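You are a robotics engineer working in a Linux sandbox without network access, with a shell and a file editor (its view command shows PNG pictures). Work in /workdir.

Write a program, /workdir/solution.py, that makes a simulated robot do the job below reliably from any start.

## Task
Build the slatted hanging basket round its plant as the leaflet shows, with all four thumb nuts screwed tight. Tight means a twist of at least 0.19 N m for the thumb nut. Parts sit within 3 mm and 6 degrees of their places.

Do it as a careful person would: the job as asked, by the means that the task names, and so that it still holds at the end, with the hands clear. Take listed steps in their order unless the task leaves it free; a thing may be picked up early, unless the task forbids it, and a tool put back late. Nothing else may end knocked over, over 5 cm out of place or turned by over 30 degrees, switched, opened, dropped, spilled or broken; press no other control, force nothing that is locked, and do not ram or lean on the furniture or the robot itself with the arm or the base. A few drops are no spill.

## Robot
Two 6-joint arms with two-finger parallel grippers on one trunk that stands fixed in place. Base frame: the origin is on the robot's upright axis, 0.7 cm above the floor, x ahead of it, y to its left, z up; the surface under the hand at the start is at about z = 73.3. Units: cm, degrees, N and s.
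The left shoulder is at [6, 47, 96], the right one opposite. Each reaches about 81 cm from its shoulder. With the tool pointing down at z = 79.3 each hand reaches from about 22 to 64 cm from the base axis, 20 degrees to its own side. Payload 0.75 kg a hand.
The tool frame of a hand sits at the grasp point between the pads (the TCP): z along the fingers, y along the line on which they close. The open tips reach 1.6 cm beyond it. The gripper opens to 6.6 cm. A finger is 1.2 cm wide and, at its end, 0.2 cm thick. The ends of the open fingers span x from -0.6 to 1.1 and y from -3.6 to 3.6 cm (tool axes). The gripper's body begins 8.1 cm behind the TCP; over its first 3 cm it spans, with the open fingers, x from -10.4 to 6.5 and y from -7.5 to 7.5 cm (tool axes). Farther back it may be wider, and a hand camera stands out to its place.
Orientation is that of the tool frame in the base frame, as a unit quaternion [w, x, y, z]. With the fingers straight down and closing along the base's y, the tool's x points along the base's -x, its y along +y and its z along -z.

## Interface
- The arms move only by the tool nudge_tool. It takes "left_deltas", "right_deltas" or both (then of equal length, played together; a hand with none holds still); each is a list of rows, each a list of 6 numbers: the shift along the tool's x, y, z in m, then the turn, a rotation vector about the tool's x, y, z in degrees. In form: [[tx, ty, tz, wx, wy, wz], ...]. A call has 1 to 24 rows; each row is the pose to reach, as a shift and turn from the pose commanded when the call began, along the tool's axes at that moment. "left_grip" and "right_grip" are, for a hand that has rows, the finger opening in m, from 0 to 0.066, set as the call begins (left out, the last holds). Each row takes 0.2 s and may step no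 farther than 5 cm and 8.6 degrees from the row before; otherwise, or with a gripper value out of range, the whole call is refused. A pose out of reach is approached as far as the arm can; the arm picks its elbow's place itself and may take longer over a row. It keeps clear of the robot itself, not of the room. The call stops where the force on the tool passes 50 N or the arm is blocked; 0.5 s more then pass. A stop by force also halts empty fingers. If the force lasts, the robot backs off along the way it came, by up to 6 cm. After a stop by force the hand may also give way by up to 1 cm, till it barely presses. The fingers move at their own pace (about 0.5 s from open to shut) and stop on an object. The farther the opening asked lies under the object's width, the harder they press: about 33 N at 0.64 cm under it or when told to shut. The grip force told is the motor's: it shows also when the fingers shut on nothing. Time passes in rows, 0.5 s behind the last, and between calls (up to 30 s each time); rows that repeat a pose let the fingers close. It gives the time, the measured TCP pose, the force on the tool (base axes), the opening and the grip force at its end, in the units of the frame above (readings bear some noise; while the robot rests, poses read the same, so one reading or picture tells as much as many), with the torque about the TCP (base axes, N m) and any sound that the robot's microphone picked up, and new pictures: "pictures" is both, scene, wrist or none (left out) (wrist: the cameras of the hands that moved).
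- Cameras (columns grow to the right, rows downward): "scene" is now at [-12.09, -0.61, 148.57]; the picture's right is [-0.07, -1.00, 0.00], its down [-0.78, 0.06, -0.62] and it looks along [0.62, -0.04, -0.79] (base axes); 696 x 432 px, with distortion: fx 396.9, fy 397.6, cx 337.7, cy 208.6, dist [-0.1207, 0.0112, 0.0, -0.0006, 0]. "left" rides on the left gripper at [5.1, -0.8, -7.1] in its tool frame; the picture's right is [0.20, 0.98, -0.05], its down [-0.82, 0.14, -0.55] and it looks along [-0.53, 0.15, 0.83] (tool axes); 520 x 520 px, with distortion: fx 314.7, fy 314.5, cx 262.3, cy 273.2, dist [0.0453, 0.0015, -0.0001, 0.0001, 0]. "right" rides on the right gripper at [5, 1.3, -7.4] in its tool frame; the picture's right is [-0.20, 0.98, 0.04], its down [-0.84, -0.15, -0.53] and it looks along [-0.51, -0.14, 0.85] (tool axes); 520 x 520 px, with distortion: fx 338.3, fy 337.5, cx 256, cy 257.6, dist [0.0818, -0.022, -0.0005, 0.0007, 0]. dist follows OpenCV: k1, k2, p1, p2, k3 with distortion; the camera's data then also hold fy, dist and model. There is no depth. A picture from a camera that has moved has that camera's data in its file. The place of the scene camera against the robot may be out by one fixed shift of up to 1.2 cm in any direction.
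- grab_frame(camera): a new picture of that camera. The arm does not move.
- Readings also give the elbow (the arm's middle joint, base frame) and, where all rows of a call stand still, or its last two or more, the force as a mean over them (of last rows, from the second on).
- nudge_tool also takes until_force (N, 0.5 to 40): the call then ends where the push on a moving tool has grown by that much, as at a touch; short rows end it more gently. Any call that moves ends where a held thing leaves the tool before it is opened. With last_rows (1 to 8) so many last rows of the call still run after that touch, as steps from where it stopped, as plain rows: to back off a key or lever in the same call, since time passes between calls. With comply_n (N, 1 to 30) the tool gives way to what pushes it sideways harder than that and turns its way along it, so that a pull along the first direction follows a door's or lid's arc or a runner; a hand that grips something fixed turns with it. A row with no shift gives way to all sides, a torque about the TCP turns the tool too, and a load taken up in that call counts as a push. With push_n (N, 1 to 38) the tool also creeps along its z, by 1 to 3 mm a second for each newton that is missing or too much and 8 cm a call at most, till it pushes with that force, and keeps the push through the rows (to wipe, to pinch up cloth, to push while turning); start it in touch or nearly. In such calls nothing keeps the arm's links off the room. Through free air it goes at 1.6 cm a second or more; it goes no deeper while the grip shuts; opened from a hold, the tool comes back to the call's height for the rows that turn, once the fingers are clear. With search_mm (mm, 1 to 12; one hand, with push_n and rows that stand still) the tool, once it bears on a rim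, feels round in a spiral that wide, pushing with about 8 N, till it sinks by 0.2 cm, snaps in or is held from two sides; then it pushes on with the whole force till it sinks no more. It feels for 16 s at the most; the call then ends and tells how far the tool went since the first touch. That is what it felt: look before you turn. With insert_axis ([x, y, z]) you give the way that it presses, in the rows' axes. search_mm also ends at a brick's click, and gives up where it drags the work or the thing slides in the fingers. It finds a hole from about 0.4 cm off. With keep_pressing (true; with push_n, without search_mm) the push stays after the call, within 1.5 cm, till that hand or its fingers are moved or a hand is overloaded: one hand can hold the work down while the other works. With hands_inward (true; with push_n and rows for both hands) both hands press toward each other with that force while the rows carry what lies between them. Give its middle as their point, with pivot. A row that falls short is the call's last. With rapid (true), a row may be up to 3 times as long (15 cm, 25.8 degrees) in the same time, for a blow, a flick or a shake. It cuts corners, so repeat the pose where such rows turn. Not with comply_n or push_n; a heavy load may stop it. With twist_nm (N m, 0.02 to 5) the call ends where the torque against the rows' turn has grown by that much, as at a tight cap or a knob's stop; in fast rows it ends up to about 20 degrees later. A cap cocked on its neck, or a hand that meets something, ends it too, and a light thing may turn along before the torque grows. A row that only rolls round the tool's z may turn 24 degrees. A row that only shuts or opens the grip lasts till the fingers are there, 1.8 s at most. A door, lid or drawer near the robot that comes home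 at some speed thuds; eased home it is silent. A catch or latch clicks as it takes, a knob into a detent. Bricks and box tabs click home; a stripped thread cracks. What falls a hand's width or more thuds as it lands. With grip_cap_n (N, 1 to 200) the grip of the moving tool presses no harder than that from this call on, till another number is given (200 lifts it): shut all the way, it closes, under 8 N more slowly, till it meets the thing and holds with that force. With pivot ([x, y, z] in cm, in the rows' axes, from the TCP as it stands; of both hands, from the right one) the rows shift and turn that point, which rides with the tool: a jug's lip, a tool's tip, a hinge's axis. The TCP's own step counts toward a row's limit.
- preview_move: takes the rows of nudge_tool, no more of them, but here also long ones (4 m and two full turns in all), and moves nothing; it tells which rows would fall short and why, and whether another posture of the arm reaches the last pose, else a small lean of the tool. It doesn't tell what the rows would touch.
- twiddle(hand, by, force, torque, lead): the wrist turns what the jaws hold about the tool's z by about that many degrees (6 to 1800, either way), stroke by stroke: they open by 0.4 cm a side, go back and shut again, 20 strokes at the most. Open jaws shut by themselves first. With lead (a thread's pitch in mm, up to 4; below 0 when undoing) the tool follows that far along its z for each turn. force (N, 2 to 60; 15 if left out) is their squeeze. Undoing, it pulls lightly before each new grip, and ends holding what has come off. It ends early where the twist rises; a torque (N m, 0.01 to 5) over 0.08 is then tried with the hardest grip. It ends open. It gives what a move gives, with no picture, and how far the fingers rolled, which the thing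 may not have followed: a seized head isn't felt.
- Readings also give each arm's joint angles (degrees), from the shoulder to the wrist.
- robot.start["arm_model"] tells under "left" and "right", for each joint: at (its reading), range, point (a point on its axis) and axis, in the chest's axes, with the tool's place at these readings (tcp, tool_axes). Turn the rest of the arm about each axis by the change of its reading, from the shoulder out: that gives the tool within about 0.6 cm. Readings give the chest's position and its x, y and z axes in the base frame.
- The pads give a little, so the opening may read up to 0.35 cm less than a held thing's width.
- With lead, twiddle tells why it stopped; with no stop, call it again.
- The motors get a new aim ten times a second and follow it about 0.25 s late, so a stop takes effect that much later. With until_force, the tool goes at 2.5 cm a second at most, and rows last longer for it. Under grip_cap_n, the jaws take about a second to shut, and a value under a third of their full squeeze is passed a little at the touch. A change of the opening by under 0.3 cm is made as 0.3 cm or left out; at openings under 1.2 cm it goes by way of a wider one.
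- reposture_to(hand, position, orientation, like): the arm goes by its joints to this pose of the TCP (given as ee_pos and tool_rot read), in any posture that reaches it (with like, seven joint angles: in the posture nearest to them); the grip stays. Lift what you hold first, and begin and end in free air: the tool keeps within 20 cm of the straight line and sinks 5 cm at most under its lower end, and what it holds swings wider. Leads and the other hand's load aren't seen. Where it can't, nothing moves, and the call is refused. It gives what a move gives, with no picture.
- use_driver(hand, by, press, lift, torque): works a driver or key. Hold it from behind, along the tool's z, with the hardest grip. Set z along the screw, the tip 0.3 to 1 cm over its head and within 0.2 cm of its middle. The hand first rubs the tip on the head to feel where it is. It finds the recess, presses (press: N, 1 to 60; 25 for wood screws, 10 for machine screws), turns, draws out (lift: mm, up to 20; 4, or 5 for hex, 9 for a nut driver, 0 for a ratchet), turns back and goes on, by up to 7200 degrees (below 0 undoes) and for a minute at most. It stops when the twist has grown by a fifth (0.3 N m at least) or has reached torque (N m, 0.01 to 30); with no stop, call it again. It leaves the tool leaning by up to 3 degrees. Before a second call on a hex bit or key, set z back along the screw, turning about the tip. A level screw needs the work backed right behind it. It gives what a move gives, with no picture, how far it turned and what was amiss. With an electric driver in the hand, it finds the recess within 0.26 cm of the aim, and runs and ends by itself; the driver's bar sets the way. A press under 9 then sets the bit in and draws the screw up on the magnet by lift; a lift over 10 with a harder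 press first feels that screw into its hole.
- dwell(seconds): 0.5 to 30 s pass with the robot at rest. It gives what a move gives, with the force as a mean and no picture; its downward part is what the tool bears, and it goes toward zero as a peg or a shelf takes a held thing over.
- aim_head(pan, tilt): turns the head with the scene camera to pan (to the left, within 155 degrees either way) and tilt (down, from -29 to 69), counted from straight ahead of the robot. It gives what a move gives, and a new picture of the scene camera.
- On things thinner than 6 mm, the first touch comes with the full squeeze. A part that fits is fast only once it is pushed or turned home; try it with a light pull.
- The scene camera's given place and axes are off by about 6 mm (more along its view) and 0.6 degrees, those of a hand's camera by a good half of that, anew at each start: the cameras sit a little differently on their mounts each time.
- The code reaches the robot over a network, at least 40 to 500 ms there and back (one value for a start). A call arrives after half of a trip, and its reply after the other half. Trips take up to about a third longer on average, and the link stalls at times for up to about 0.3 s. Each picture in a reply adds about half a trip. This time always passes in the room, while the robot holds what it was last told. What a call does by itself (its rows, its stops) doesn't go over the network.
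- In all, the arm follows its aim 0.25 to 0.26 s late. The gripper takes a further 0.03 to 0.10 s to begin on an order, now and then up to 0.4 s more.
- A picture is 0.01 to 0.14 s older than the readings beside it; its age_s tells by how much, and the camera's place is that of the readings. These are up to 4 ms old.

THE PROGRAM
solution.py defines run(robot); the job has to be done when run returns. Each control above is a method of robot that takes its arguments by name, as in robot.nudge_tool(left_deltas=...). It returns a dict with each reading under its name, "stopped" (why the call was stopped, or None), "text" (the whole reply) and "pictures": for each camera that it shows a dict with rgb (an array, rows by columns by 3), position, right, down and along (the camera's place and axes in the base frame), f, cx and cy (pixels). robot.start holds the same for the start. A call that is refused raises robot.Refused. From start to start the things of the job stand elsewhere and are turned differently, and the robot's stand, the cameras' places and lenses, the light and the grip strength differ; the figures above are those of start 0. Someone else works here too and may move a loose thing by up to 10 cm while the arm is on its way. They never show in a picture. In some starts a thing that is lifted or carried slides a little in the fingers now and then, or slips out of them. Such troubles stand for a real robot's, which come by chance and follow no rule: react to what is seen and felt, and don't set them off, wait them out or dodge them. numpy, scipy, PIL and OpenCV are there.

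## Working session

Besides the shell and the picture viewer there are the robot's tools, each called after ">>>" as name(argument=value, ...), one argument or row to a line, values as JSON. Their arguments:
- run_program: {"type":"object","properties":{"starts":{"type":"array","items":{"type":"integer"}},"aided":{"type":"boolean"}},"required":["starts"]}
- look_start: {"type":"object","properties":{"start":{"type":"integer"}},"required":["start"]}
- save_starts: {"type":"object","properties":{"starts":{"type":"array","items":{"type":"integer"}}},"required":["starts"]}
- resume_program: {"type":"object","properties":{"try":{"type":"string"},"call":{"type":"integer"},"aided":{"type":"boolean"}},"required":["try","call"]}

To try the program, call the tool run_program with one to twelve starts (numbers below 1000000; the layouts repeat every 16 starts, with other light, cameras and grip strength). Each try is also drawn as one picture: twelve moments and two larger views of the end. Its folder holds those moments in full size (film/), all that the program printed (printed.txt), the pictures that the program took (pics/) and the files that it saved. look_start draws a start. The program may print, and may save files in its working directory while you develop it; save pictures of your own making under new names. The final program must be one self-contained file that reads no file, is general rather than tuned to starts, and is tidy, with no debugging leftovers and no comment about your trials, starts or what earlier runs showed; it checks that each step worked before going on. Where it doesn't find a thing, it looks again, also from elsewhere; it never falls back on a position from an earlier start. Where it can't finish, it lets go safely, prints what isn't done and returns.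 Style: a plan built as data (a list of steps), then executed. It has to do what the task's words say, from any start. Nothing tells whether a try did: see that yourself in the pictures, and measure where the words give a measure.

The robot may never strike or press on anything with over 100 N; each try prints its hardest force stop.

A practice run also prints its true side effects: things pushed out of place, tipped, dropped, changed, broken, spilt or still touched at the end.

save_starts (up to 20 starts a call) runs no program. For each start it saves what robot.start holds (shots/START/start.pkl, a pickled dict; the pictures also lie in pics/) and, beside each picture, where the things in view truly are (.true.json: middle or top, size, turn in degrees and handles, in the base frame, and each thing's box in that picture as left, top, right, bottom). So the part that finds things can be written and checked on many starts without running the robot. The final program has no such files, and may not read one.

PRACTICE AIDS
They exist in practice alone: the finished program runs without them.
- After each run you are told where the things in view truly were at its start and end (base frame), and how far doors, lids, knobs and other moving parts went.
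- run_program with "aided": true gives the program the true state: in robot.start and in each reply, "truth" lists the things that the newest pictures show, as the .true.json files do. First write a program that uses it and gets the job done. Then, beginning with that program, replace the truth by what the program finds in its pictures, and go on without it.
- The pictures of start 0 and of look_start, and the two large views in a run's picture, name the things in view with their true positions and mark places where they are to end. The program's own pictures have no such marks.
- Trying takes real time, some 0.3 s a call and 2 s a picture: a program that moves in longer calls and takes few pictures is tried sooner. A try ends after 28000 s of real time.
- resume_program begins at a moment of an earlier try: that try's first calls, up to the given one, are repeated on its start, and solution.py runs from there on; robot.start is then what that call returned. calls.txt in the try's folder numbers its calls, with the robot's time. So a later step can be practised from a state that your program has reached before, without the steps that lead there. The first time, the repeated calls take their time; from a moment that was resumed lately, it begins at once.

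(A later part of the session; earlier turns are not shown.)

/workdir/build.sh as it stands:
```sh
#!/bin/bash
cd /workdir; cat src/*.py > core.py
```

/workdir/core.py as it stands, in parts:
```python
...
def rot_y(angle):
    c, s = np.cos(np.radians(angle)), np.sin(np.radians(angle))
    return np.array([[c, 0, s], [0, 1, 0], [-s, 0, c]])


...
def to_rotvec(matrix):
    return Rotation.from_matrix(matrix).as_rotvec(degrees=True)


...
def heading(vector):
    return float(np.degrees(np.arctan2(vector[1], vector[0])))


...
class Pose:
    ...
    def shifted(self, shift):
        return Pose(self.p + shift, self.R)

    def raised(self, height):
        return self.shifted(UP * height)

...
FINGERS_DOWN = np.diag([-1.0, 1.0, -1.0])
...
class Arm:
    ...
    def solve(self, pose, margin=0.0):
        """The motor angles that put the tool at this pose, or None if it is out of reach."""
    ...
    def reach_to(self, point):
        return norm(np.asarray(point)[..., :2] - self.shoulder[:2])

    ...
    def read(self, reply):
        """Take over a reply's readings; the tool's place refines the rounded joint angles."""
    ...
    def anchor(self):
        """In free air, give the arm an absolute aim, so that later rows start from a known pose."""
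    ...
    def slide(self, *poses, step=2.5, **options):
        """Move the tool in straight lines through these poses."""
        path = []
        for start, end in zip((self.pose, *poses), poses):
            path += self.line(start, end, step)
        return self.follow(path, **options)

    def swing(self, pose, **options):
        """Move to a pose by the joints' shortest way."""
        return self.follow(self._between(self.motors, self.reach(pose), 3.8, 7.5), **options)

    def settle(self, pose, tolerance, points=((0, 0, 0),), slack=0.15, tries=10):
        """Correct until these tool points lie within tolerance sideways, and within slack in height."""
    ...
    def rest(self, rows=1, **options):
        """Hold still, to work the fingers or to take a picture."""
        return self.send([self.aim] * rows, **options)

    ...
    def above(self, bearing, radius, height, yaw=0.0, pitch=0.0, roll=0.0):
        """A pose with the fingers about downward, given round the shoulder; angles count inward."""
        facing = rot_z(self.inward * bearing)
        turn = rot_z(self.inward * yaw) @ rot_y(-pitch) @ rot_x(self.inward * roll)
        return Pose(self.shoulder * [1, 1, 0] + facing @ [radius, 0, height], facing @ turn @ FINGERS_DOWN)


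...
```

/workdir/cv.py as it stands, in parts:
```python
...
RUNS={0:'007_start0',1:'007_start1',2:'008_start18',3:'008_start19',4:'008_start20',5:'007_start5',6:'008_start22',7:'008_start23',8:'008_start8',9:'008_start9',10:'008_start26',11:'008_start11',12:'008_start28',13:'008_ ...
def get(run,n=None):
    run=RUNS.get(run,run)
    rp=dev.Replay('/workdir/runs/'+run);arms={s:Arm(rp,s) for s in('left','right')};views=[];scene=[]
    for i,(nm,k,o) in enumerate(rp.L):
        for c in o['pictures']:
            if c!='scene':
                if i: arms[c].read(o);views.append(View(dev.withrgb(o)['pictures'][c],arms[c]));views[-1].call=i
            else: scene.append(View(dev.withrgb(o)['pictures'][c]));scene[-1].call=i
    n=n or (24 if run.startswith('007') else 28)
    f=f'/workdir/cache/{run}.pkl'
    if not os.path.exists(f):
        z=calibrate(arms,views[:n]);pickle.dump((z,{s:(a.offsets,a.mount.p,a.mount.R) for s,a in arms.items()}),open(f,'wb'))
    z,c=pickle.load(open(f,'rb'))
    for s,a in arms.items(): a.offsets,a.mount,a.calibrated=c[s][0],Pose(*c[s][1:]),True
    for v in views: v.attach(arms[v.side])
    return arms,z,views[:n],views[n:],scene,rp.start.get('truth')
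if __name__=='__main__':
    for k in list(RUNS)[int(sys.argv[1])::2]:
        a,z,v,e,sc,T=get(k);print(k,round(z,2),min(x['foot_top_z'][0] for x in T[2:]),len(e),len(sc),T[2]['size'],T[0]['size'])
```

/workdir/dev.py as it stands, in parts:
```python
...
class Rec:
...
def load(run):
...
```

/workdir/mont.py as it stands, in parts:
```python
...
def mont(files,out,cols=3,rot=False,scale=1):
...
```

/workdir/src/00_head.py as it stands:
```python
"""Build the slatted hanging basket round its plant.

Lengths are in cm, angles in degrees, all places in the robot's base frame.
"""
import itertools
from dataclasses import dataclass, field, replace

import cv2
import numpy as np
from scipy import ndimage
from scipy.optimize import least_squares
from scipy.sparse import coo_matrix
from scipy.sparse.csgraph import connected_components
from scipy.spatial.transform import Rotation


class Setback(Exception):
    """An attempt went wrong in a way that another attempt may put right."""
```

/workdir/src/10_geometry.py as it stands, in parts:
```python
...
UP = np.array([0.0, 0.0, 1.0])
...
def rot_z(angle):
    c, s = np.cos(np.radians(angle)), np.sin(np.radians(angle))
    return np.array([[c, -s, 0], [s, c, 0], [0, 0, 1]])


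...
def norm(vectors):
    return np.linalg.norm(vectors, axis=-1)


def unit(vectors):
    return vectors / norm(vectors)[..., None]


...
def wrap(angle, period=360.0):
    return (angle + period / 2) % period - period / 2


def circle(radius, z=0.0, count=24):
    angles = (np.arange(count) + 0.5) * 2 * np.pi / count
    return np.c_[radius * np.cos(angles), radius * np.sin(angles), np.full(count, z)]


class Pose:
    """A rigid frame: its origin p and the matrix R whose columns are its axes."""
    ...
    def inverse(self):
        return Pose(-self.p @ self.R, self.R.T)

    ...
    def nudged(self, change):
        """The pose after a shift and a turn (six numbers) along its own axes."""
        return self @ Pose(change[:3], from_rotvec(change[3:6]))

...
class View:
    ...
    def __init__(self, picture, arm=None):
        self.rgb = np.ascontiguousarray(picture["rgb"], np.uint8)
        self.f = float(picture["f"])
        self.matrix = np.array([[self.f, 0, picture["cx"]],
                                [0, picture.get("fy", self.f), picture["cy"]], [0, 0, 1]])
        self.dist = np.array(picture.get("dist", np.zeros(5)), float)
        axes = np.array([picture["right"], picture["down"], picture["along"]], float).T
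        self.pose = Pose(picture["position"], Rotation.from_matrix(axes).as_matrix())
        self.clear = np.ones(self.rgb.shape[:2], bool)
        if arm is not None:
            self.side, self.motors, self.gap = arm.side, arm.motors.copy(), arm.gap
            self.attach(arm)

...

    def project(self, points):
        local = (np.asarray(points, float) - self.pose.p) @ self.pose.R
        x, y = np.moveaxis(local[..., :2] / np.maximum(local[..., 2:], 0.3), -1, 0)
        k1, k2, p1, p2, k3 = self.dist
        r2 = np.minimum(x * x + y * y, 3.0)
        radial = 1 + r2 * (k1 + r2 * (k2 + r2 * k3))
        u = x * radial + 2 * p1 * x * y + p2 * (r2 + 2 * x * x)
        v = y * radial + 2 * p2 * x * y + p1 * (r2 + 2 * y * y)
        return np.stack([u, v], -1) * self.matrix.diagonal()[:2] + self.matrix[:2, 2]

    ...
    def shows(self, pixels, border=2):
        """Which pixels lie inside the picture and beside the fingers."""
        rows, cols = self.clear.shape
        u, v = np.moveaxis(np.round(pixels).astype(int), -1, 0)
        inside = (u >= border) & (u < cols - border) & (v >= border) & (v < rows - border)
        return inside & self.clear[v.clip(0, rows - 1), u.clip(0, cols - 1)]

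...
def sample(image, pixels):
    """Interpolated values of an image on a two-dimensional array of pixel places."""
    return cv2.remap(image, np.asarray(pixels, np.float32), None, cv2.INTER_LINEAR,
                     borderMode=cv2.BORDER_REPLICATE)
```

View /workdir/tmp/m.jpg

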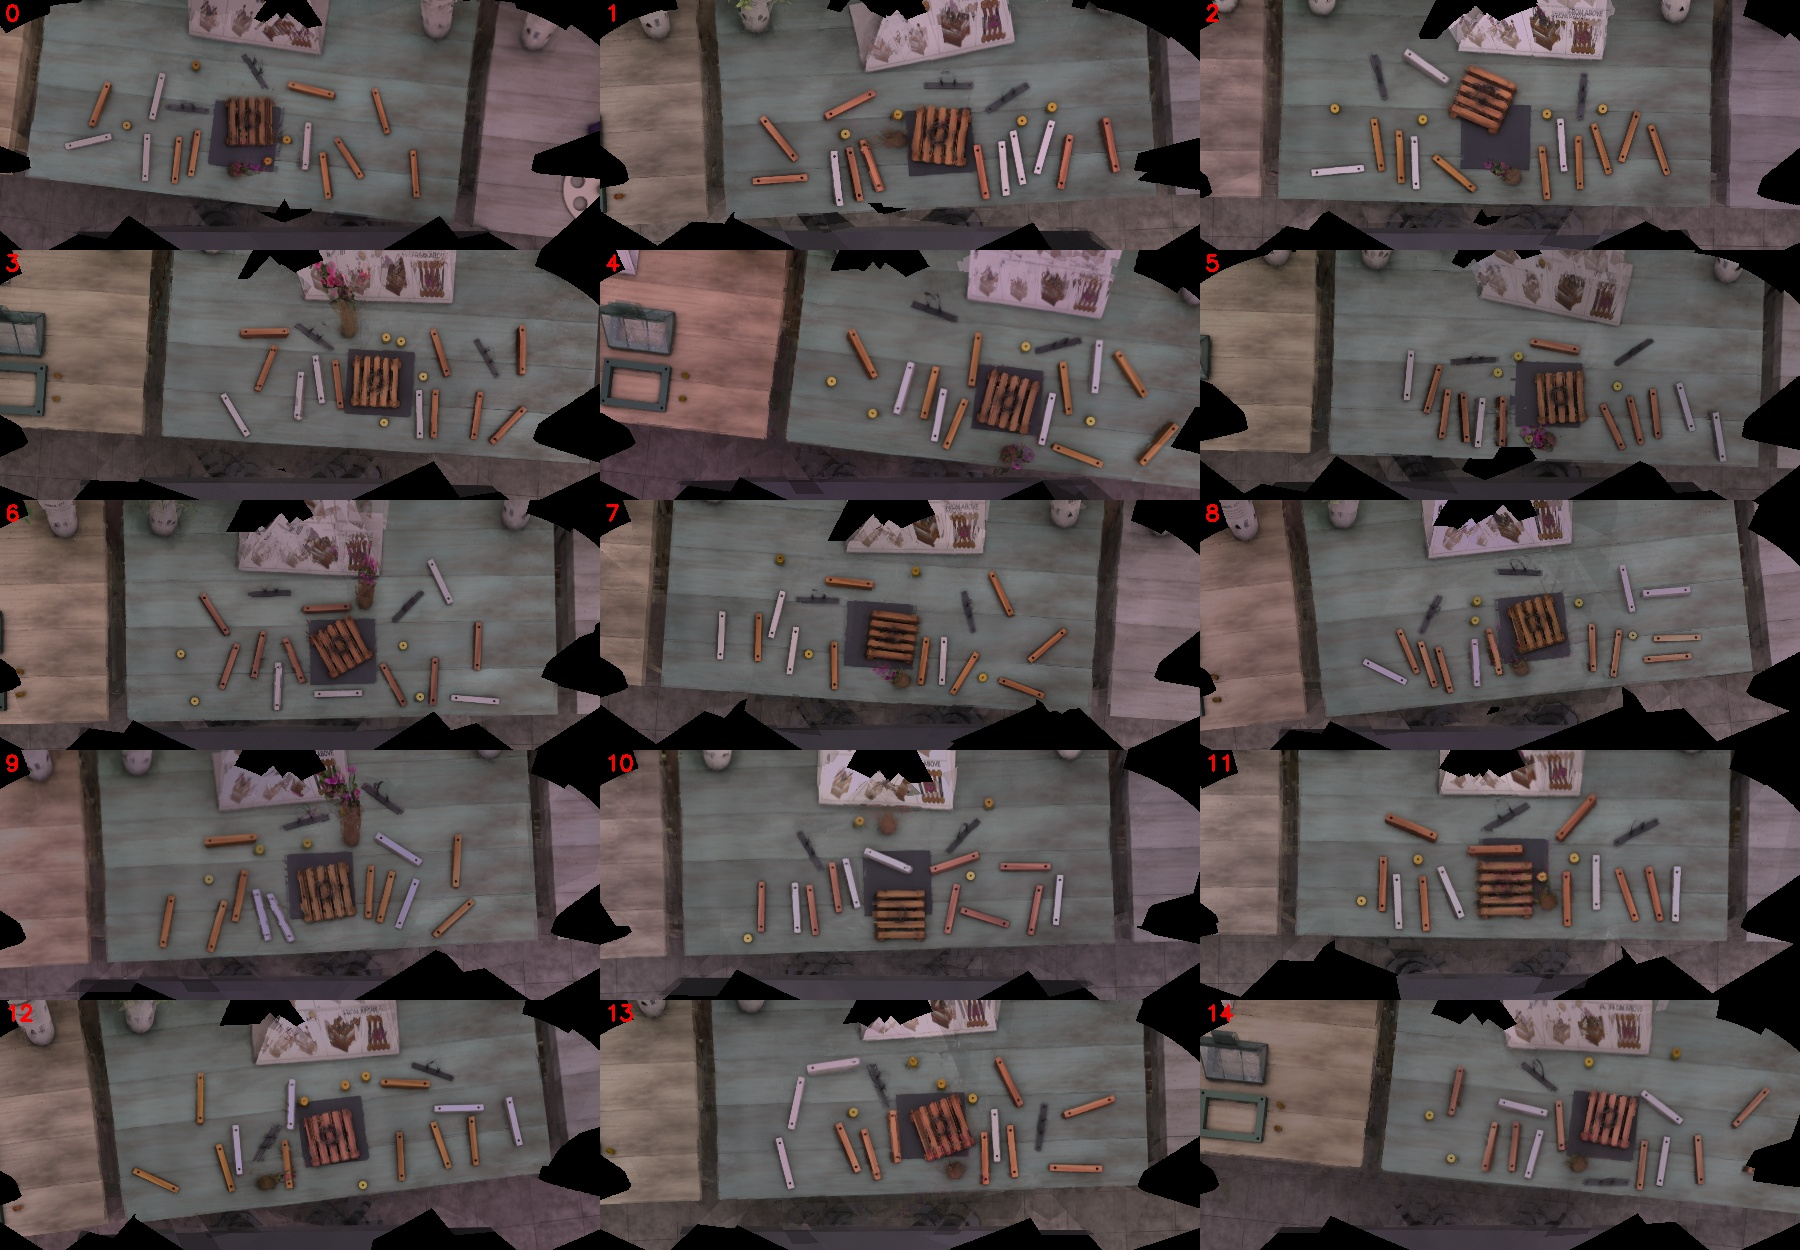

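```bash
cd /workdir && cat > src/40_parts.py <<'EOF'
# ---------------------------------------------------------------- the kit

# Sizes at scale 1. A part's frame lies in the middle of its underside, with x along its length.
SIZE = {"brown": (15, 1.8, 1.6), "white": (15, 1.8, 1.6), "strap": (14, 1.8, 0.3),
        "nut": (2.4, 2.4, 1.0), "plant": (5.6, 5.6, 8.3), "floor": (15, 15, 2.8)}
SLATS = ("brown", "white")
ROD = 6.0                 # rods and holes stand this far from the middle
ROD_TOP = 13.7
RING_RADIUS, RING_TOP = 2.55, 3.8
LOOP_LEG, LOOP_TOP, WIRE = 1.8, 4.8, 0.5
PLANT_TOP, POT_FOOT = 17.0, 1.95
BOARDS = (-6, -3, 0, 3, 6)
CORNERS = np.array([[1, 1, 0], [-1, 1, 0], [-1, -1, 0], [1, -1, 0]]) * ROD


def rectangle_edge(length, width, z, y=0.0, step=0.4):
    """Points round a level rectangle, each with its outward direction."""
    xs = np.arange(0.25 - length / 2, length / 2 - 0.2, step)
    ys = np.linspace(0.25 - width / 2, width / 2 - 0.25, 8)
    return np.array([[x, y + side * width / 2, z, 0, side, 0] for side in (-1, 1) for x in xs]
                    + [[side * length / 2, y + v, z, side, 0, 0] for side in (-1, 1) for v in ys])


def round_edge(radius, z, x=0.0, hole=False, count=24):
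    return np.c_[circle(radius, z, count) + [x, 0, 0], circle(-1 if hole else 1, 0, count)]


@dataclass(eq=False)
class Part:
    kind: str
    pose: Pose
    scale: float
    fitted: bool = False

    @property
    def size(self):
        return np.array(SIZE[self.kind]) * self.scale

    def at(self, points):
        """Where points of the scale-1 model are."""
        return self.pose(np.asarray(points, float) * self.scale)

    def edge(self):
        """The outline of the top face at scale 1."""
        length, width, height = SIZE[self.kind]
        if self.kind == "floor":
            boards = np.vstack([rectangle_edge(length, 1.8, height, y, 0.8) for y in BOARDS])
            return boards[norm(boards[:, :2]) > 3.6]
        if self.kind == "nut":
            return np.vstack([round_edge(length / 2, height, count=36), round_edge(0.33, height, hole=True)])
        holes = [round_edge(0.39, height, x, hole=True, count=16) for x in (-ROD, ROD)]
        return np.vstack([rectangle_edge(length, width, height), *holes])


EOF
cat > src/50_see.py <<'EOF'
# ---------------------------------------------------------------- finding things

TABLE_PAINT = np.array([0.88, 1.0, 0.89])


def ramp(value, zero, one):
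    return np.clip((value - zero) / (one - zero), 0, 1)


def likeness(colour, kind):
    """How well colours, balanced against the table's paint, suit a kind of thing (0 to 1)."""
    red, green, blue = np.moveaxis(colour + 0.02, -1, 0)
    warmth, yellow = (red - blue) / red, (green - blue) / np.maximum(red - blue, 0.01)
    mint = 1 - (red + blue) / (2 * green)
    if kind in ("brown", "floor"):
        return ramp(red / green, 1.08, 1.22) * ramp(yellow, 0.72, 0.6) * ramp(yellow, -0.2, 0) * ramp(red, 0.45, 0.8)
    if kind == "pot":
        return ramp(red / green, 1.06, 1.16) * ramp(yellow, 0.8, 0.66) * ramp(yellow, -0.2, 0) * ramp(red, 0.15, 0.25)
    if kind == "white":
        return ramp(np.minimum(red, blue), 0.98, 1.14) * ramp(mint, 0.095, 0.055)
    if kind == "strap":
        return ramp(green, 0.88, 0.7) * ramp(warmth, 0.25, 0.14) * ramp(mint, 0.11, 0.06)
    if kind == "nut":
        return ramp(warmth, 0.22, 0.4) * ramp(yellow, 0.52, 0.64) * ramp(yellow, 1.3, 1.15) * ramp(red, 0.35, 0.55)
    if kind == "flower":
        return ramp(mint, -0.35, -0.7) * ramp(blue / green, 1.1, 1.4) * ramp(red, 0.3, 0.5)
    return ramp(red / green, 1.0, 0.94) * ramp(blue / green, 0.66, 0.76) * ramp(green, 0.45, 0.6)


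class Chart:
    """Views laid over each other on a level plane, as if seen from straight above."""

    def __init__(self, views, middle, spans, cell=0.25, steep=0.5):
        axes = [np.arange(-span, span + cell / 2, cell) for span in spans]
        self.points = np.stack(np.meshgrid(*axes, [0.0], indexing="ij"), -1)[:, :, 0] + middle
        self.cell = cell
        layers = np.full((*self.points.shape, len(views)), 255, np.uint8)
        for k, view in enumerate(views):
            pixels, sight = view.project(self.points), unit(self.points - view.pose.p)
            good = view.shows(pixels) & (sight[..., 2] < -steep) & (sight @ view.pose.R[:, 2] > 0.3)
            layers[good, :, k] = np.minimum(sample(view.colour, pixels)[good] * 120, 254)
        layers.sort(-1)
        count = (layers < 255).sum(-1, keepdims=True)
        self.seen = count[..., 0, 0] > 0
        middles = np.take_along_axis(layers, np.concatenate([np.maximum(count - 1, 0), count], -1) // 2, -1)
        self.colour = (middles.mean(-1) / 120 * self.seen[..., None]).astype(np.float32)

    def like(self, kind):
        return (likeness(self.colour, kind) * self.seen).astype(np.float32)

    def match(self, kind, scale, allowed, least=0.45):
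        """The parts of a kind that show in the chart, with their scores, best first."""
        length, width, height = SIZE[kind]
        axis = np.arange(-int((length * 0.72 + 2) / self.cell), int((length * 0.72 + 2) / self.cell) + 1)
        around = np.stack(np.meshgrid(axis, axis, [0], indexing="ij"), -1)[:, :, 0] * self.cell / scale
        evidence = (self.like(kind) - 0.4) * self.seen
        best, yaws = np.zeros(self.seen.shape, np.float32), np.zeros(self.seen.shape)
        for yaw in [0] if kind == "nut" else range(0, 180, 3):
            x, y, _ = np.moveaxis(np.abs(around @ rot_z(yaw)), -1, 0)
            if kind == "nut":
                body = np.hypot(x, y) < length / 2
                beside = [np.abs(np.hypot(x, y) - length) < 0.5]
            elif kind == "floor":
                body = (x < length / 2) & (y < 6.9) & (np.abs(wrap(y, 3)) < 0.9)
                beside = [(x < 5) & (y < 6) & ~body, np.abs(np.maximum(x, y) - 8.2) < 0.5]
            else:
                body = (x < length / 2) & (y < width / 2)
                beside = [(x < length / 2) & (np.abs(y - width) < 0.7), (np.abs(x - length / 2 - 1) < 0.8) & (y < 1)]
            kernel = body / body.sum() - sum(zone / zone.sum() for zone in beside) / len(beside)
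            score = cv2.filter2D(evidence, -1, kernel.astype(np.float32), borderType=cv2.BORDER_CONSTANT)
            yaws[score > best] = yaw
            best = np.maximum(best, score)
        best *= allowed
        found = []
        while best.max() > least:
            index = np.unravel_index(best.argmax(), best.shape)
            pose = Pose(self.points[index] - UP * height * scale, rot_z(yaws[index]))
            found.append((float(best[index]), Part(kind, pose, scale)))
            best[np.all(np.abs(pose.inverse(self.points)[..., :2]) < [length / 2 + 1, width / 2 + 1], -1)] = 0
        return found


def trace_edge(view, points, outward, reach):
    """Where the picture has an edge near each of these outline points, within reach (cm)."""
    pixels = view.project(points)
    normal_of_face = np.linalg.svd(outward, full_matrices=False)[2][2]
    along = unit(view.project(points + 0.02 * np.cross(normal_of_face, outward)) - pixels + 1e-9)
    across = along[:, ::-1] * [1, -1]
    zoom = np.sum((view.project(points + 0.02 * outward) - pixels) * across, 1) / 0.02
    across *= np.sign(zoom)[:, None]
    span = np.clip(np.abs(zoom) * reach, 2, 40)
    steps = np.arange(-np.ceil(span.max()) - 3, np.ceil(span.max()) + 3.1, 0.5)
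    profile = sample(view.colour, pixels[:, None] + across[:, None] * steps[:, None])
    shown = (view.shows(pixels - 3 * across) & view.shows(pixels + 3 * across)
             & ((points - view.pose.p) @ view.pose.R[:, 2] > 2))
    if shown.sum() < 8:
        return None
    face = np.median(sample(view.colour, view.project(points - 0.4 * outward)[None])[0, shown], 0)
    slope = norm(ndimage.gaussian_filter1d(profile, 1.6, axis=1, order=1)) * 2
    unlike = norm(np.roll(profile, 5, axis=1) - face) / (0.25 * norm(face) + 0.08)
    merit = np.sqrt(slope) / (1 + unlike ** 2) * np.exp(-0.5 * (steps / span[:, None]) ** 2)
    merit *= (np.abs(steps) <= span[:, None]) & (slope >= ndimage.maximum_filter1d(slope, 3, axis=1))
    rows, peak = np.arange(len(points)), merit.argmax(1).clip(1, len(steps) - 2)
    before, top, after = (slope[rows, peak + k] for k in (-1, 0, 1))
    offset = steps[peak] + 0.25 * (after - before) / np.maximum(2 * top - before - after, 1e-6)
    weight = ramp(top, 0.008, 0.04) * (merit.max(1) > 0) / (1 + unlike[rows, peak] ** 2 / 2)
    return shown, (pixels + across * offset[:, None])[shown], across[shown], weight[shown]


def fit_edge(part, views, spread, reaches=(0.7, 0.35, 0.2, 0.1)):
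    """The part moved so that its outline suits the views, and the share of the outline that does.

    The spread tells how far it may be off: three shifts and three turns in its own axes, and the scale.
    """
    edge, spread = part.edge(), np.array(spread, float)

    def varied(change):
        change = change * spread
        return replace(part, pose=part.pose.nudged(change), scale=part.scale * (1 + change[6]))

    change, share = np.zeros(7), 0.0
    for reach in reaches:
        now = varied(change)
        traces = [(view, trace_edge(view, now.at(edge[:, :3]), edge[:, 3:] @ now.pose.R.T, reach)) for view in views]
        traces = [(view, *trace) for view, trace in traces if trace]
        if not traces:
            return part, 0.0
        weights = np.concatenate([trace[-1] for trace in traces])

        def misses(trial):
            points = varied(trial).at(edge[:, :3])
            return np.concatenate([np.sum((view.project(points[shown]) - pixels) * across, 1)
                                   for view, shown, pixels, across, _ in traces])

        for _ in range(4):
            miss = misses(change)
            slope = np.array([misses(change + step) - miss for step in np.eye(7) * 1e-3]).T * 1e3
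            trust = weights / (1 + (miss / max(0.7, 1.2 * np.median(np.abs(miss)))) ** 2) / 4
            change -= np.linalg.solve(slope.T * trust @ slope + np.eye(7), slope.T @ (trust * miss) + change)
        share = float(np.mean((np.abs(misses(change)) < 1.2) & (weights > 0.25)))
    return varied(change), share


EOF
python3 - <<'EOF'
import re
s=open('/workdir/src/10_geometry.py').read()
s=s.replace('''    def project(self, points):''','''    @cached_property
    def colour(self):
        """The picture, balanced against the table's paint."""
        return cv2.GaussianBlur((self.rgb * self.arm.balance).astype(np.float32), (0, 0), 0.6)

    def project(self, points):''')
s=s.replace("self.side, self.motors, self.gap = arm.side, arm.motors.copy(), arm.gap","self.arm, self.side, self.motors, self.gap = arm, arm.side, arm.motors.copy(), arm.gap")
open('/workdir/src/10_geometry.py','w').write(s)
s=open('/workdir/src/00_head.py').read()
s=s.replace("replace\n","replace\nfrom functools import cached_property\n")
open('/workdir/src/00_head.py','w').write(s)
s=open('/workdir/src/50_see.py').read()
s=s.replace('''def likeness(''','''def balance_of(views, table):
    """The colour gains of a camera that give the table ahead of the robot its known paint."""
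    ahead = np.stack(np.meshgrid(np.arange(30.0, 62), np.arange(-45.0, 45), [table]), -1)[:, :, 0]
    colours = np.vstack([sample(view.rgb, view.project(ahead))[view.shows(view.project(ahead))] for view in views])
    mint = colours[:, 1].astype(float) - colours[:, 0]
    return TABLE_PAINT / np.median(colours[mint >= np.percentile(mint, 90) - 12], 0)


def likeness(''')
open('/workdir/src/50_see.py','w').write(s)
s=open('/workdir/cv.py').read()
s=s.replace("    return arms,z","    for s,a in arms.items(): a.balance=balance_of([v for v in views[:n] if v.side==s],z)\n    return arms,z")
open('/workdir/cv.py','w').write(s)
EOF
./build.sh; cat > t5.py <<'EOF'
from cv import *; import time
for k in list(RUNS)[int(sys.argv[1])::2]:
    a,z,v,e,sc,T=get(k);s=T[2]['size'][0]/15;t0=time.time();zt=min(x['foot_top_z'][0] for x in T[2:])
    c=Chart(v,[45,0,z+1.2],(38,112),0.3)
    g=cv2.morphologyEx((cv2.blur(c.like('table'),(5,5))>.5).astype(np.uint8),cv2.MORPH_OPEN,np.ones((5,5)))
    lab,n=ndimage.label(cv2.dilate(g,np.ones((9,9))));big=(lab==np.bincount(lab[lab>0]).argmax())&(g>0)
    hull=cv2.fillConvexPoly(0*g,cv2.convexHull(cv2.findNonZero(big.astype(np.uint8))),1)>0
    f=Chart(v,[45,0,z+2.8],(38,112),0.3).match('floor',1,hull,.25)
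    F=f[0][1];near=[w for w in v if unit(F.pose.p-w.pose.p)[2]<-.55]
    F,sh=fit_edge(F,near,[1,1,.5,1,1,4,.05]);o=f'{k} floor {[round(x[0],2) for x in f[:2]]} share {sh:.2f} scale {F.scale/s:.3f} d {F.pose.p-[*T[0]["centre"][:2],T[0]["foot_top_z"][0]-zt+z]} {wrap(F.pose.yaw-T[0]["yaw"]-90,180):.1f} {F.pose.R[:2,2]*57}'
    free=hull&~np.all(np.abs(F.pose.inverse(c.points)[...,:2])<7.8*F.scale,-1)
    for kind,n in(('brown',8),('white',4),('strap',2),('nut',4)):
        m=c.match(kind,F.scale,free,.25);o+=f'\n   {kind} '+' '.join('%.2f'%x[0]+('' if kind=='nut' or min(norm(x[1].pose.p[:2]-t['centre'][:2]) for t in T if kind in t['name'])<1.3 else '!') for x in m[:n+2])
    print(o.replace('\n  ',' |',4).replace('| brown','\n    brown'),'%.0fs'%(time.time()-t0))
EOF
export OMP_NUM_THREADS=1; (python3 t5.py 0 & python3 t5.py 1; wait)
```

```text
1 floor [0.65, 0.3] share 0.69 scale 0.988 d [-0.32  0.11 -0.26] 0.2 [ 1.23 -1.1 ] 
    brown 0.96 0.95 0.95 0.94 0.93 0.93 0.93 0.91 0.43! 0.43! | white 0.95 0.95 0.92 0.92 0.63! 0.62! | strap 0.93 0.88 0.83! 0.66! | nut 1.00 1.00 0.99 0.98 0.32 3s
3 floor [0.78, 0.29] share 0.88 scale 0.998 d [-0.62 -0.07 -0.13] -0.4 [0.46 0.41] 
    brown 0.97 0.97 0.97 0.96 0.95 0.95 0.95 0.92 0.41! 0.35! | white 0.92 0.90 0.86 0.85 0.70! 0.61! | strap 0.89 0.89! 0.76! 0.67! | nut 1.00 1.00 1.00 1.00 0.51 0.49 3s
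5 floor [0.83, 0.37] share 0.93 scale 1.001 d [-0.17 -0.23 -0.38] 0.4 [-0.08  0.26] 
    brown 0.94 0.93 0.93 0.92 0.90 0.90 0.89 0.85 0.37! 0.32! | white 0.86 0.85 0.84 0.78 0.29! 0.28! | strap 0.89 0.87 0.59! 0.57! | nut 1.00 1.00 0.99 0.49 0.39 0.37 3s
7 floor [0.7, 0.28] share 0.86 scale 1.000 d [ 0.44 -0.14 -0.33] 0.8 [-0.22  0.12] 
    brown 0.97 0.97 0.96 0.94 0.94 0.93 0.92 0.91 0.32! 0.31! | white 0.93 0.93 0.93 0.89 0.58! 0.54! | strap 0.91 0.87 0.65! 0.61! | nut 1.00 1.00 0.99 0.98 0.48 0.46 3s
9 floor [0.8, 0.29] share 0.95 scale 1.002 d [ 0.02  0.03 -0.15] 0.5 [0.4  0.02] 
    brown 0.96 0.96 0.96 0.95 0.94 0.92 0.91 0.88 0.39! 0.36! | white 0.92 0.90 0.84 0.76 0.47! 0.46! | strap 0.89 0.82 0.60! 0.56! | nut 1.00 0.98 0.83 0.79 0.49 0.34 3s
11 floor [0.56, 0.29] share 0.88 scale 1.000 d [ 0.83  0.27 -0.3 ] 0.3 [-0.3   0.45] 
    brown 0.97 0.95 0.94 0.94 0.93 0.92 0.91 0.86 0.39! 0.38! | white 0.97 0.95 0.92! 0.92 0.58! 0.55! | strap 0.90 0.78 0.64! 0.56! | nut 1.00 1.00 1.00 0.82 0.33 0.30 3s
13 floor [0.79, 0.3] share 0.92 scale 1.001 d [-0.1   0.14 -0.18] -0.5 [-0.05  0.1 ] 
    brown 0.97 0.96 0.96 0.95 0.93 0.93 0.92 0.89 0.38! 0.37! | white 0.96 0.95 0.94 0.90 0.58! 0.51! | strap 0.95 0.73 0.63! 0.59! | nut 1.00 1.00 1.00 0.98 3s
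0 floor [0.58] share 0.90 scale 1.006 d [ 0.19  0.07 -0.29] -0.5 [ 0.23 -0.09] 
    brown 0.98 0.97 0.97 0.96 0.94 0.94 0.93 0.91 0.40! 0.39! | white 0.93 0.90 0.87 0.82 0.41! 0.40! | strap 0.83 0.71 0.57! 0.57! | nut 0.99 0.90 0.78 0.46 3s
2 floor [0.7, 0.3] share 0.88 scale 1.002 d [-0.72 -0.22 -0.07] -0.5 [ 1.45 -0.07] 
    brown 0.97 0.96 0.96 0.96 0.96 0.95 0.95 0.92 0.55! 0.32! | white 0.96 0.95 0.93 0.93 0.65! 0.59! | strap 0.92! 0.88! 0.72! 0.55! | nut 1.00 1.00 1.00 0.99 0.45 0.43 3s
4 floor [0.77, 0.37] share 0.88 scale 1.000 d [-0.28 -0.18 -0.37] 0.3 [-0.35 -0.5 ] 
    brown 0.97 0.96 0.95 0.95 0.95 0.95 0.93 0.93 0.42! 0.33! | white 0.96 0.96 0.94 0.92 0.66! 0.57! | strap 0.89! 0.89 0.74! 0.70! | nut 1.00 1.00 1.00 1.00 3s
6 floor [0.68, 0.29] share 0.96 scale 0.998 d [ 0.11  0.13 -0.24] -0.2 [ 0.21 -0.11] 
    brown 0.96 0.96 0.95 0.95 0.94 0.92 0.92 0.91 0.31! 0.31! | white 0.89 0.89 0.88 0.73 0.53! 0.52! | strap 0.93 0.86 0.70! 0.68! | nut 0.98 0.98 0.97 0.96 3s
8 floor [0.67, 0.27] share 0.94 scale 0.999 d [ 0.07  0.22 -0.15] 0.4 [ 0.06 -0.04] 
    brown 0.96 0.96 0.95 0.93 0.92 0.88 0.85 0.46 0.32! 0.31! | white 0.92 0.92 0.91 0.91 0.55! 0.55! | strap 0.92 0.88 0.73! 0.67! | nut 1.00 1.00 0.97 0.51 0.47 0.44 3s
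10 floor [0.78, 0.35] share 0.93 scale 1.001 d [ 0.15 -0.09  0.09] -0.7 [-0.42 -0.3 ] 
    brown 0.98 0.97 0.96 0.96 0.96 0.95 0.95 0.91 0.42! 0.38! | white 0.96 0.95 0.95 0.94 0.65! 0.61! | strap 0.87 0.83 0.73! 0.62! | nut 1.00 0.99 0.99 0.99 0.49 0.44 3s
12 floor [0.81, 0.28] share 0.94 scale 1.000 d [ 0.23  0.76 -0.4 ] 0.6 [-0.47 -0.09] 
    brown 0.96 0.96 0.96 0.95 0.93 0.92 0.92! 0.90 0.34! 0.34! | white 0.93 0.92! 0.92 0.90 0.59! 0.56! | strap 0.86 0.78 0.69! 0.63! | nut 1.00 0.99 0.98 0.97 0.49 0.44 3s
14 floor [0.84, 0.31] share 0.92 scale 1.001 d [ 0.13 -0.03 -0.29] -0.3 [ 0.32 -0.16] 
    brown 0.97 0.97 0.96 0.95 0.95 0.95 0.94 0.52 0.34! 0.33! | white 0.96 0.95 0.95 0.92 0.65! 0.65! | strap 0.98 0.85 0.74! 0.58! | nut 1.00 1.00 1.00 0.99 0.39 0.33 3s
```

```bash
cd /workdir && sed -i 's/"floor": (15, 15, 2.8)/"floor": (15, 15, 2.6)/' src/40_parts.py && cat >> src/50_see.py <<'EOF'
def find_tip(view, guess, scale, reach):
    """The pixel of a rod's bright end face near this point, and how clearly it shows."""
    cell, half = 0.025, 18
    axis = np.arange(-round(reach / cell) - half, round(reach / cell) + half + 1) * cell
    patch = np.stack(np.meshgrid(axis, axis, [0], indexing="ij"), -1)[:, :, 0] * scale + guess
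    pixels = view.project(patch)
    sight = unit(guess - view.pose.p)
    if sight @ view.pose.R[:, 2] < 0.3 or sight[2] > -0.4:
        return None, 0.0
    around = np.stack(np.meshgrid(*[np.arange(-half, half + 1) * cell] * 2, indexing="ij"), -1)
    radius, blur = norm(around), 0.8 * norm(guess - view.pose.p) / view.f
    on_shaft = np.min([norm(around + sight[:2] / -sight[2] * depth) for depth in np.arange(0.1, 1, 0.1)], 0) < 0.3
    face = ramp(radius, 0.235, 0.235 - blur) * ramp(radius, 0.02, 0.12)
    rim = ramp(radius, 0.235, 0.235 + blur) * ramp(radius, 0.4, 0.33) * np.where(on_shaft, 0.3, 1)
    kernel = (face / face.sum() - rim / rim.sum()).astype(np.float32)
    shine = sample(view.colour, pixels).min(-1)
    score = cv2.matchTemplate(shine, kernel, cv2.TM_CCORR) * view.shows(pixels[half:-half, half:-half], 6)
    index = np.unravel_index(score.argmax(), score.shape)
    if min(index) == 0 or max(index) == len(score) - 1:
        return None, 0.0
    return pixels[half:-half, half:-half][index], float(score.max())


EOF
./build.sh; cat > t6.py <<'EOF'
from cv import *; from mont import mont
out=[]
for k in (2,3,4,6,7,8,9,10,11,12,13,14):
    a,z,v,e,sc,T=get(k);s=T[2]['size'][0]/15
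    F=Part('floor',Pose([*T[0]['centre'][:2],z],rot_z(T[0]['yaw']+90)),s)
    F,sh=fit_edge(F,e,[1,1,.5,1,1,4,.05],(1,.7,.35,.2,.1))
    tips=F.at(CORNERS+[0,0,ROD_TOP]);obs=[]
    for w in e:
        for i,t in enumerate(tips):
            p,q=find_tip(w,t,F.scale,.7)
            c=w.project(t);im=cv2.getRectSubPix(w.rgb[...,::-1].copy(),(32,32),tuple(c.clip(0,519)));im=cv2.resize(im,None,fx=4,fy=4,interpolation=cv2.INTER_CUBIC)
            if q>0:
                cv2.circle(im,tuple(int(x) for x in (p-c)*4+64),2,(0,0,255),-1);cv2.putText(im,'%.2f'%q,(2,12),0,.45,(255,0,0))
                if q>.2: obs.append((w,i,p))
            out.append(im)
    f=lambda x:np.concatenate([w.project(F.pose.nudged(np.r_[x[:3],0,0,x[3]])((CORNERS[i]+[0,0,ROD_TOP])*F.scale))-p for w,i,p in obs])
    r=least_squares(f,np.zeros(4),loss='cauchy');print(k,round(sh,2),round(F.scale/s,4),r.x,norm(r.fun.reshape(-1,2)))
mont(out,'tmp/m.jpg',12)
EOF
python3 t6.py
```

```text
2 0.96 0.9931 [ 0.01 -0.    0.05  0.05] [0.14 0.5  8.09 4.52 1.91 0.21 0.31 0.67]
3 0.96 0.999 [ 0.03  0.05 -0.03 -0.07] [0.04 0.21 0.78 6.15 0.92 0.95 0.54 0.35]
4 0.96 0.9995 [ 0.04  0.01  0.03 -0.02] [0.44 0.11 0.51 0.79 9.05 5.37 0.13 0.5  1.   0.94]
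6 0.96 0.9977 [ 0.08 -0.01  0.04  0.08] [0.4  0.74 0.45 0.47 0.37 0.35 0.72 0.83 0.27 2.52 0.96]
7 0.96 0.9931 [-0.03  0.01  0.05 -0.08] [0.18 0.12 0.53 0.38 0.51 0.74 0.06 0.75 0.39 6.23 1.27]
8 0.96 0.9984 [-0.08  0.03  0.07  0.09] [0.21 0.2  0.82 0.06 0.27 0.62 1.06 0.92]
9 0.95 1.003 [0.05 0.03 0.06 0.02] [6.21 0.46 0.52 0.23 0.28 0.83 0.18 0.45 0.29]
10 0.97 1.0017 [0.06 0.   0.05 0.04] [0.21 0.28 0.1  0.5  0.36 0.35 0.19 0.35 0.57 0.47 7.44]
11 0.95 1.0004 [ 0.05 -0.03 -0.    0.03] [12.52  0.22  0.54  0.39  0.21  0.47  0.51  0.36  0.67  0.64  0.51]
12 0.96 1.0016 [ 0.02  0.05  0.03 -0.02] [0.34 0.43 0.51 0.58 0.36 0.32 0.25 0.5  0.44 0.56 0.28]
13 0.96 1.0024 [ 0.01 -0.02  0.09  0.1 ] [0.58 0.24 0.36 1.   0.27 0.71 5.61 0.4  0.63 0.51]
14 0.96 0.9999 [0.07 0.03 0.04 0.02] [0.3  0.82 0.93 0.37 1.17 0.25 0.52 0.26 0.68 0.36 0.26]
```

View /workdir/tmp/m.jpg

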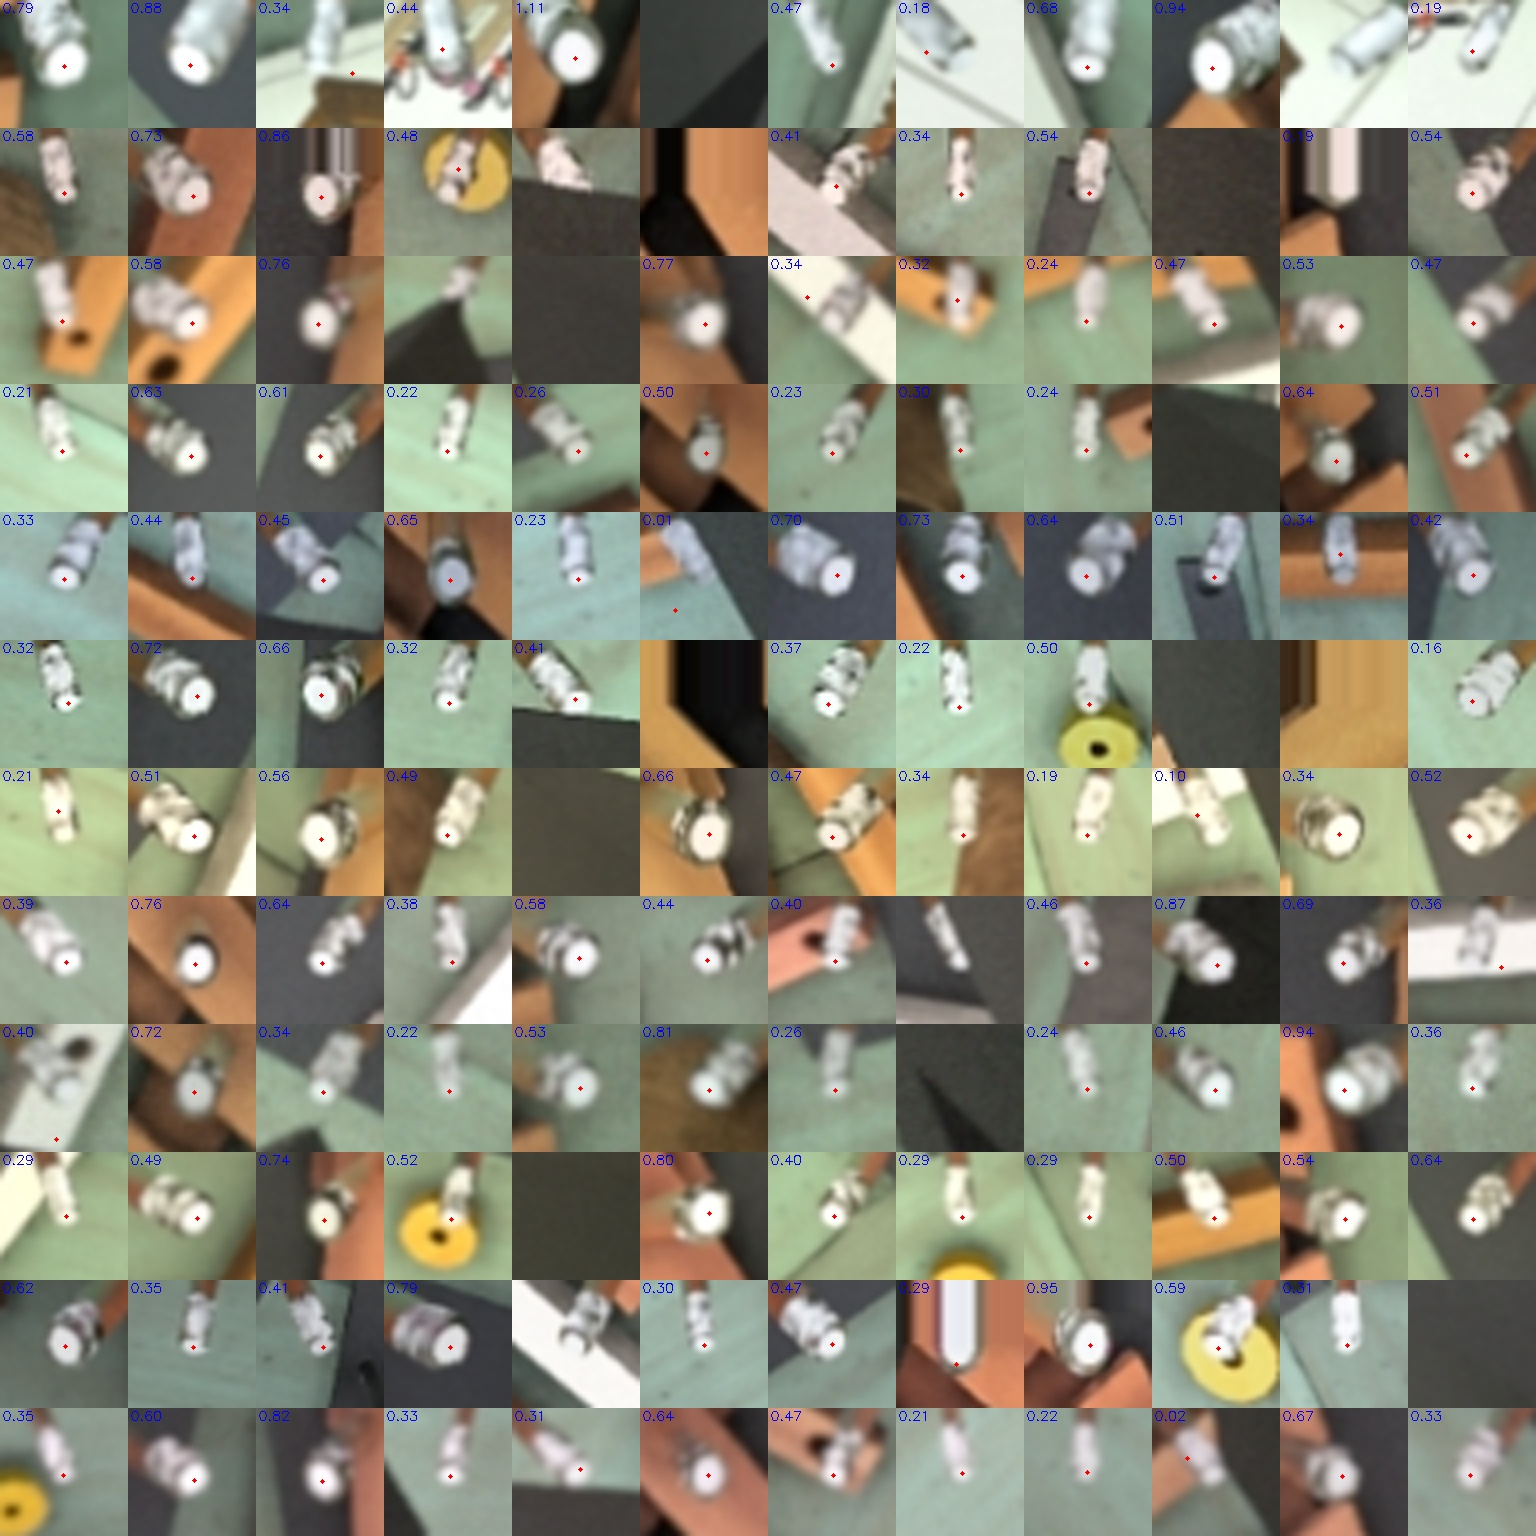

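```bash
cd /workdir && cat >> src/50_see.py <<'EOF'
def fit_rods(floor, views, spread, corners=range(4), reaches=(0.7, 0.25)):
    """The floor moved so that its rods' ends suit the views, and the corners of the sightings that agree."""
    tips, spread = CORNERS + UP * ROD_TOP, np.array(spread, float)

    def varied(change):
        change = change * spread
        return replace(floor, pose=floor.pose.nudged(change), scale=floor.scale * (1 + change[6]))

    def misses(change, sightings):
        points = varied(change).at(tips)
        return np.array([view.project(points[k]) - pixel for view, k, pixel in sightings])

    def fitted(sightings):
        return least_squares(lambda trial: np.r_[misses(trial, sightings).ravel() / 0.6, trial], change).x

    change, agreed = np.zeros(7), []
    for reach in reaches:
        points = varied(change).at(tips)
        sightings = [(view, k, *find_tip(view, points[k], floor.scale, reach)) for view in views for k in corners]
        sightings = [sighting[:3] for sighting in sightings if sighting[3] > 0.15]
        if len(sightings) < 2:
            return floor, []
        pairs = list(itertools.combinations(sightings, 2))
        trials = [fitted(pair) for pair in pairs[::len(pairs) // 25 + 1]] + [fitted(sightings), change]
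        change = min(trials, key=lambda trial: np.sum(np.minimum(norm(misses(trial, sightings)), 2.5) ** 2)
                     + np.sum(trial ** 2) / 2)
        agreed = list(itertools.compress(sightings, norm(misses(change, sightings)) < 2.2))
        if len(agreed) < 2:
            return floor, []
        change = fitted(agreed)
    return varied(change), [k for _, k, _ in agreed]


EOF
./build.sh; tail -3 runs/008_start19/calls.txt | cut -c1-200; cat > xp.py <<'EOF'
from cv import *
from dev import Rec
def resume(robot,k):
    robot=Rec(robot);sys.stdout=open('log.txt','w',buffering=1)
    arms,z,v,e,sc,T=get(k);s=T[2]['size'][0]/15
    for a in arms.values(): a.robot=robot;a.read(robot.start);a.aim=a.motors.copy()
    F=Part('floor',Pose([*T[0]['centre'][:2],z],rot_z(T[0]['yaw']+90)),s)
    F,sh=fit_edge(F,e,[1,1,.5,1,1,4,.05],(1,.7,.35,.2,.1));F,n=fit_rods(F,e,[.1,.1,.1,.1,.1,.3,.003])
    return robot,arms,z,v,T,F
def draw(v,part,name,extra=()):
    im=v.rgb[...,::-1].copy()
    for p in [*v.project(part.at(part.edge()[:,:3])),*[v.project(x) for x in extra]]:
        x,y=np.round(p).astype(int)
        if 0<=x<520 and 0<=y<520: im[y,x]=(255,0,0)
    cv2.imwrite(name+'.png',im)
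def show(tag,P): print(tag,P.p,to_rotvec(P.R))
EOF
cat > solution.py <<'EOF'
import sys; sys.path.insert(0,'/workdir')
from xp import *
def run(robot):
    robot,arms,z,views,T,F=resume(robot,3);a=arms['right'];a.anchor();s=F.scale
    S=sorted([t for t in T if 'slat ' in t['name']+' '],key=lambda t:abs(a.reach_to(t['centre'])-38))[:3]
    seats=[Pose([-6*s,0,2.6*s],rot_z(90)),Pose([6*s,0,2.6*s],rot_z(90)),Pose([0,-6*s,4.2*s])]
    for i,(t,seat) in enumerate(zip(S,seats)):
        yaw=t['yaw'] if abs(wrap(t['yaw']-heading(t['centre']-a.shoulder)))<90 else t['yaw']+180
        P=Part(t['name'][:5],Pose([*t['centre'][:2],z],rot_z(yaw)),s)
        G=Pose([-4.3*s,0,.4],rot_y(-10))@Pose([0,0,1.6],FINGERS_DOWN)
        a.swing((P.pose@G).raised(22));v=a.slide((P.pose@G).raised(7),hold=2,look=True,grip=6.6)
        P,sh=fit_edge(P,[v],[1,1,.5,.01,.01,4,1e-6]);show(f'{i} slat {sh:.2f} z {z:.2f}',P.pose);draw(v,P,f'a{i}0')
        a.slide((P.pose@G).raised(2.2),grip=3.4);a.settle((P.pose@G).raised(2.2),.15,tries=3)
        v=a.slide(P.pose@G,step=.8,hold=2,look=True);draw(v,P,f'a{i}1');show('miss',(P.pose@G).inverse@a.pose);print(a.force)
        a.rest(2,grip=0);print('gap',a.gap,robot.last['right_gripper_force'],a.force)
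        H=a.pose.inverse@P.pose
        v=a.slide(a.pose.raised(20),hold=2,look=True)
        Q,sh=fit_edge(replace(P,pose=a.pose@H),[v],[.3,.3,.3,1,3,2,1e-6]);H2=a.pose.inverse@Q.pose;show(f'inhand {sh:.2f}',H.inverse@H2);show('vs nominal',G@H2);draw(v,Q,f'a{i}2')
        seat=F.pose@seat;top=F.at([0,0,ROD_TOP])[2]
        over=lambda h:seat.raised(top+h-seat.p[2])@H2.inverse
        v=a.swing(over(8).shifted((F.pose.p-seat.p)*[1,1,0]),hold=2,look=True)
        F2,n=fit_rods(F,[v],[.3,.3,.03,.01,.01,1,1e-6]);show(f'rods {n}',F.pose.inverse@F2.pose);draw(v,F2,f'a{i}3')
        a.slide(over(4));v=a.slide(over(1),hold=2,look=True)
        Q,sh=fit_edge(replace(P,pose=a.pose@H2),[v],[.3,.3,.3,1,3,2,1e-6]);show(f'inhand again {sh:.2f}',H2.inverse@a.pose.inverse@Q.pose)
        holes=H2([[-6*s,0,0],[6*s,0,0]])
        a.slide(over(.35),step=.5);print(a.settle(over(.35),.04,holes),(over(.35)(holes)-a.pose(holes)).ravel(),a.force)
        try:
            for h in (-.3,-1,-2.2):
                v=a.slide(over(h),step=.3,hold=2,look=True);print(h,(over(h)(holes)-a.pose(holes)).ravel(),a.force,a.torque)
                Q,sh=fit_edge(replace(P,pose=a.pose@H2),[v],[.3,.3,.3,1,5,2,1e-6]);show(f'  inhand {sh:.2f}',H2.inverse@a.pose.inverse@Q.pose)
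            draw(v,Q,f'a{i}4')
            v=a.slide(over(-8.6),step=1,hold=2,look=True);print((over(-8.6)(holes)-a.pose(holes)).ravel(),a.force,a.torque)
        except Setback as e: print(e)
        a.rest(2,grip=3);print(robot.last['text'] if i==0 else robot.last.get('sound'))
        v=a.slide(over(12),hold=2,look=True);draw(v,F,f'a{i}5');a.anchor()
EOF
python3 -c "
import dev;print(len(dev.load('runs/008_start19'))-1)"
```

```text
38 93.9 s nudge_tool
39 96.5 s nudge_tool
40 100.5 s nudge_tool
40
```

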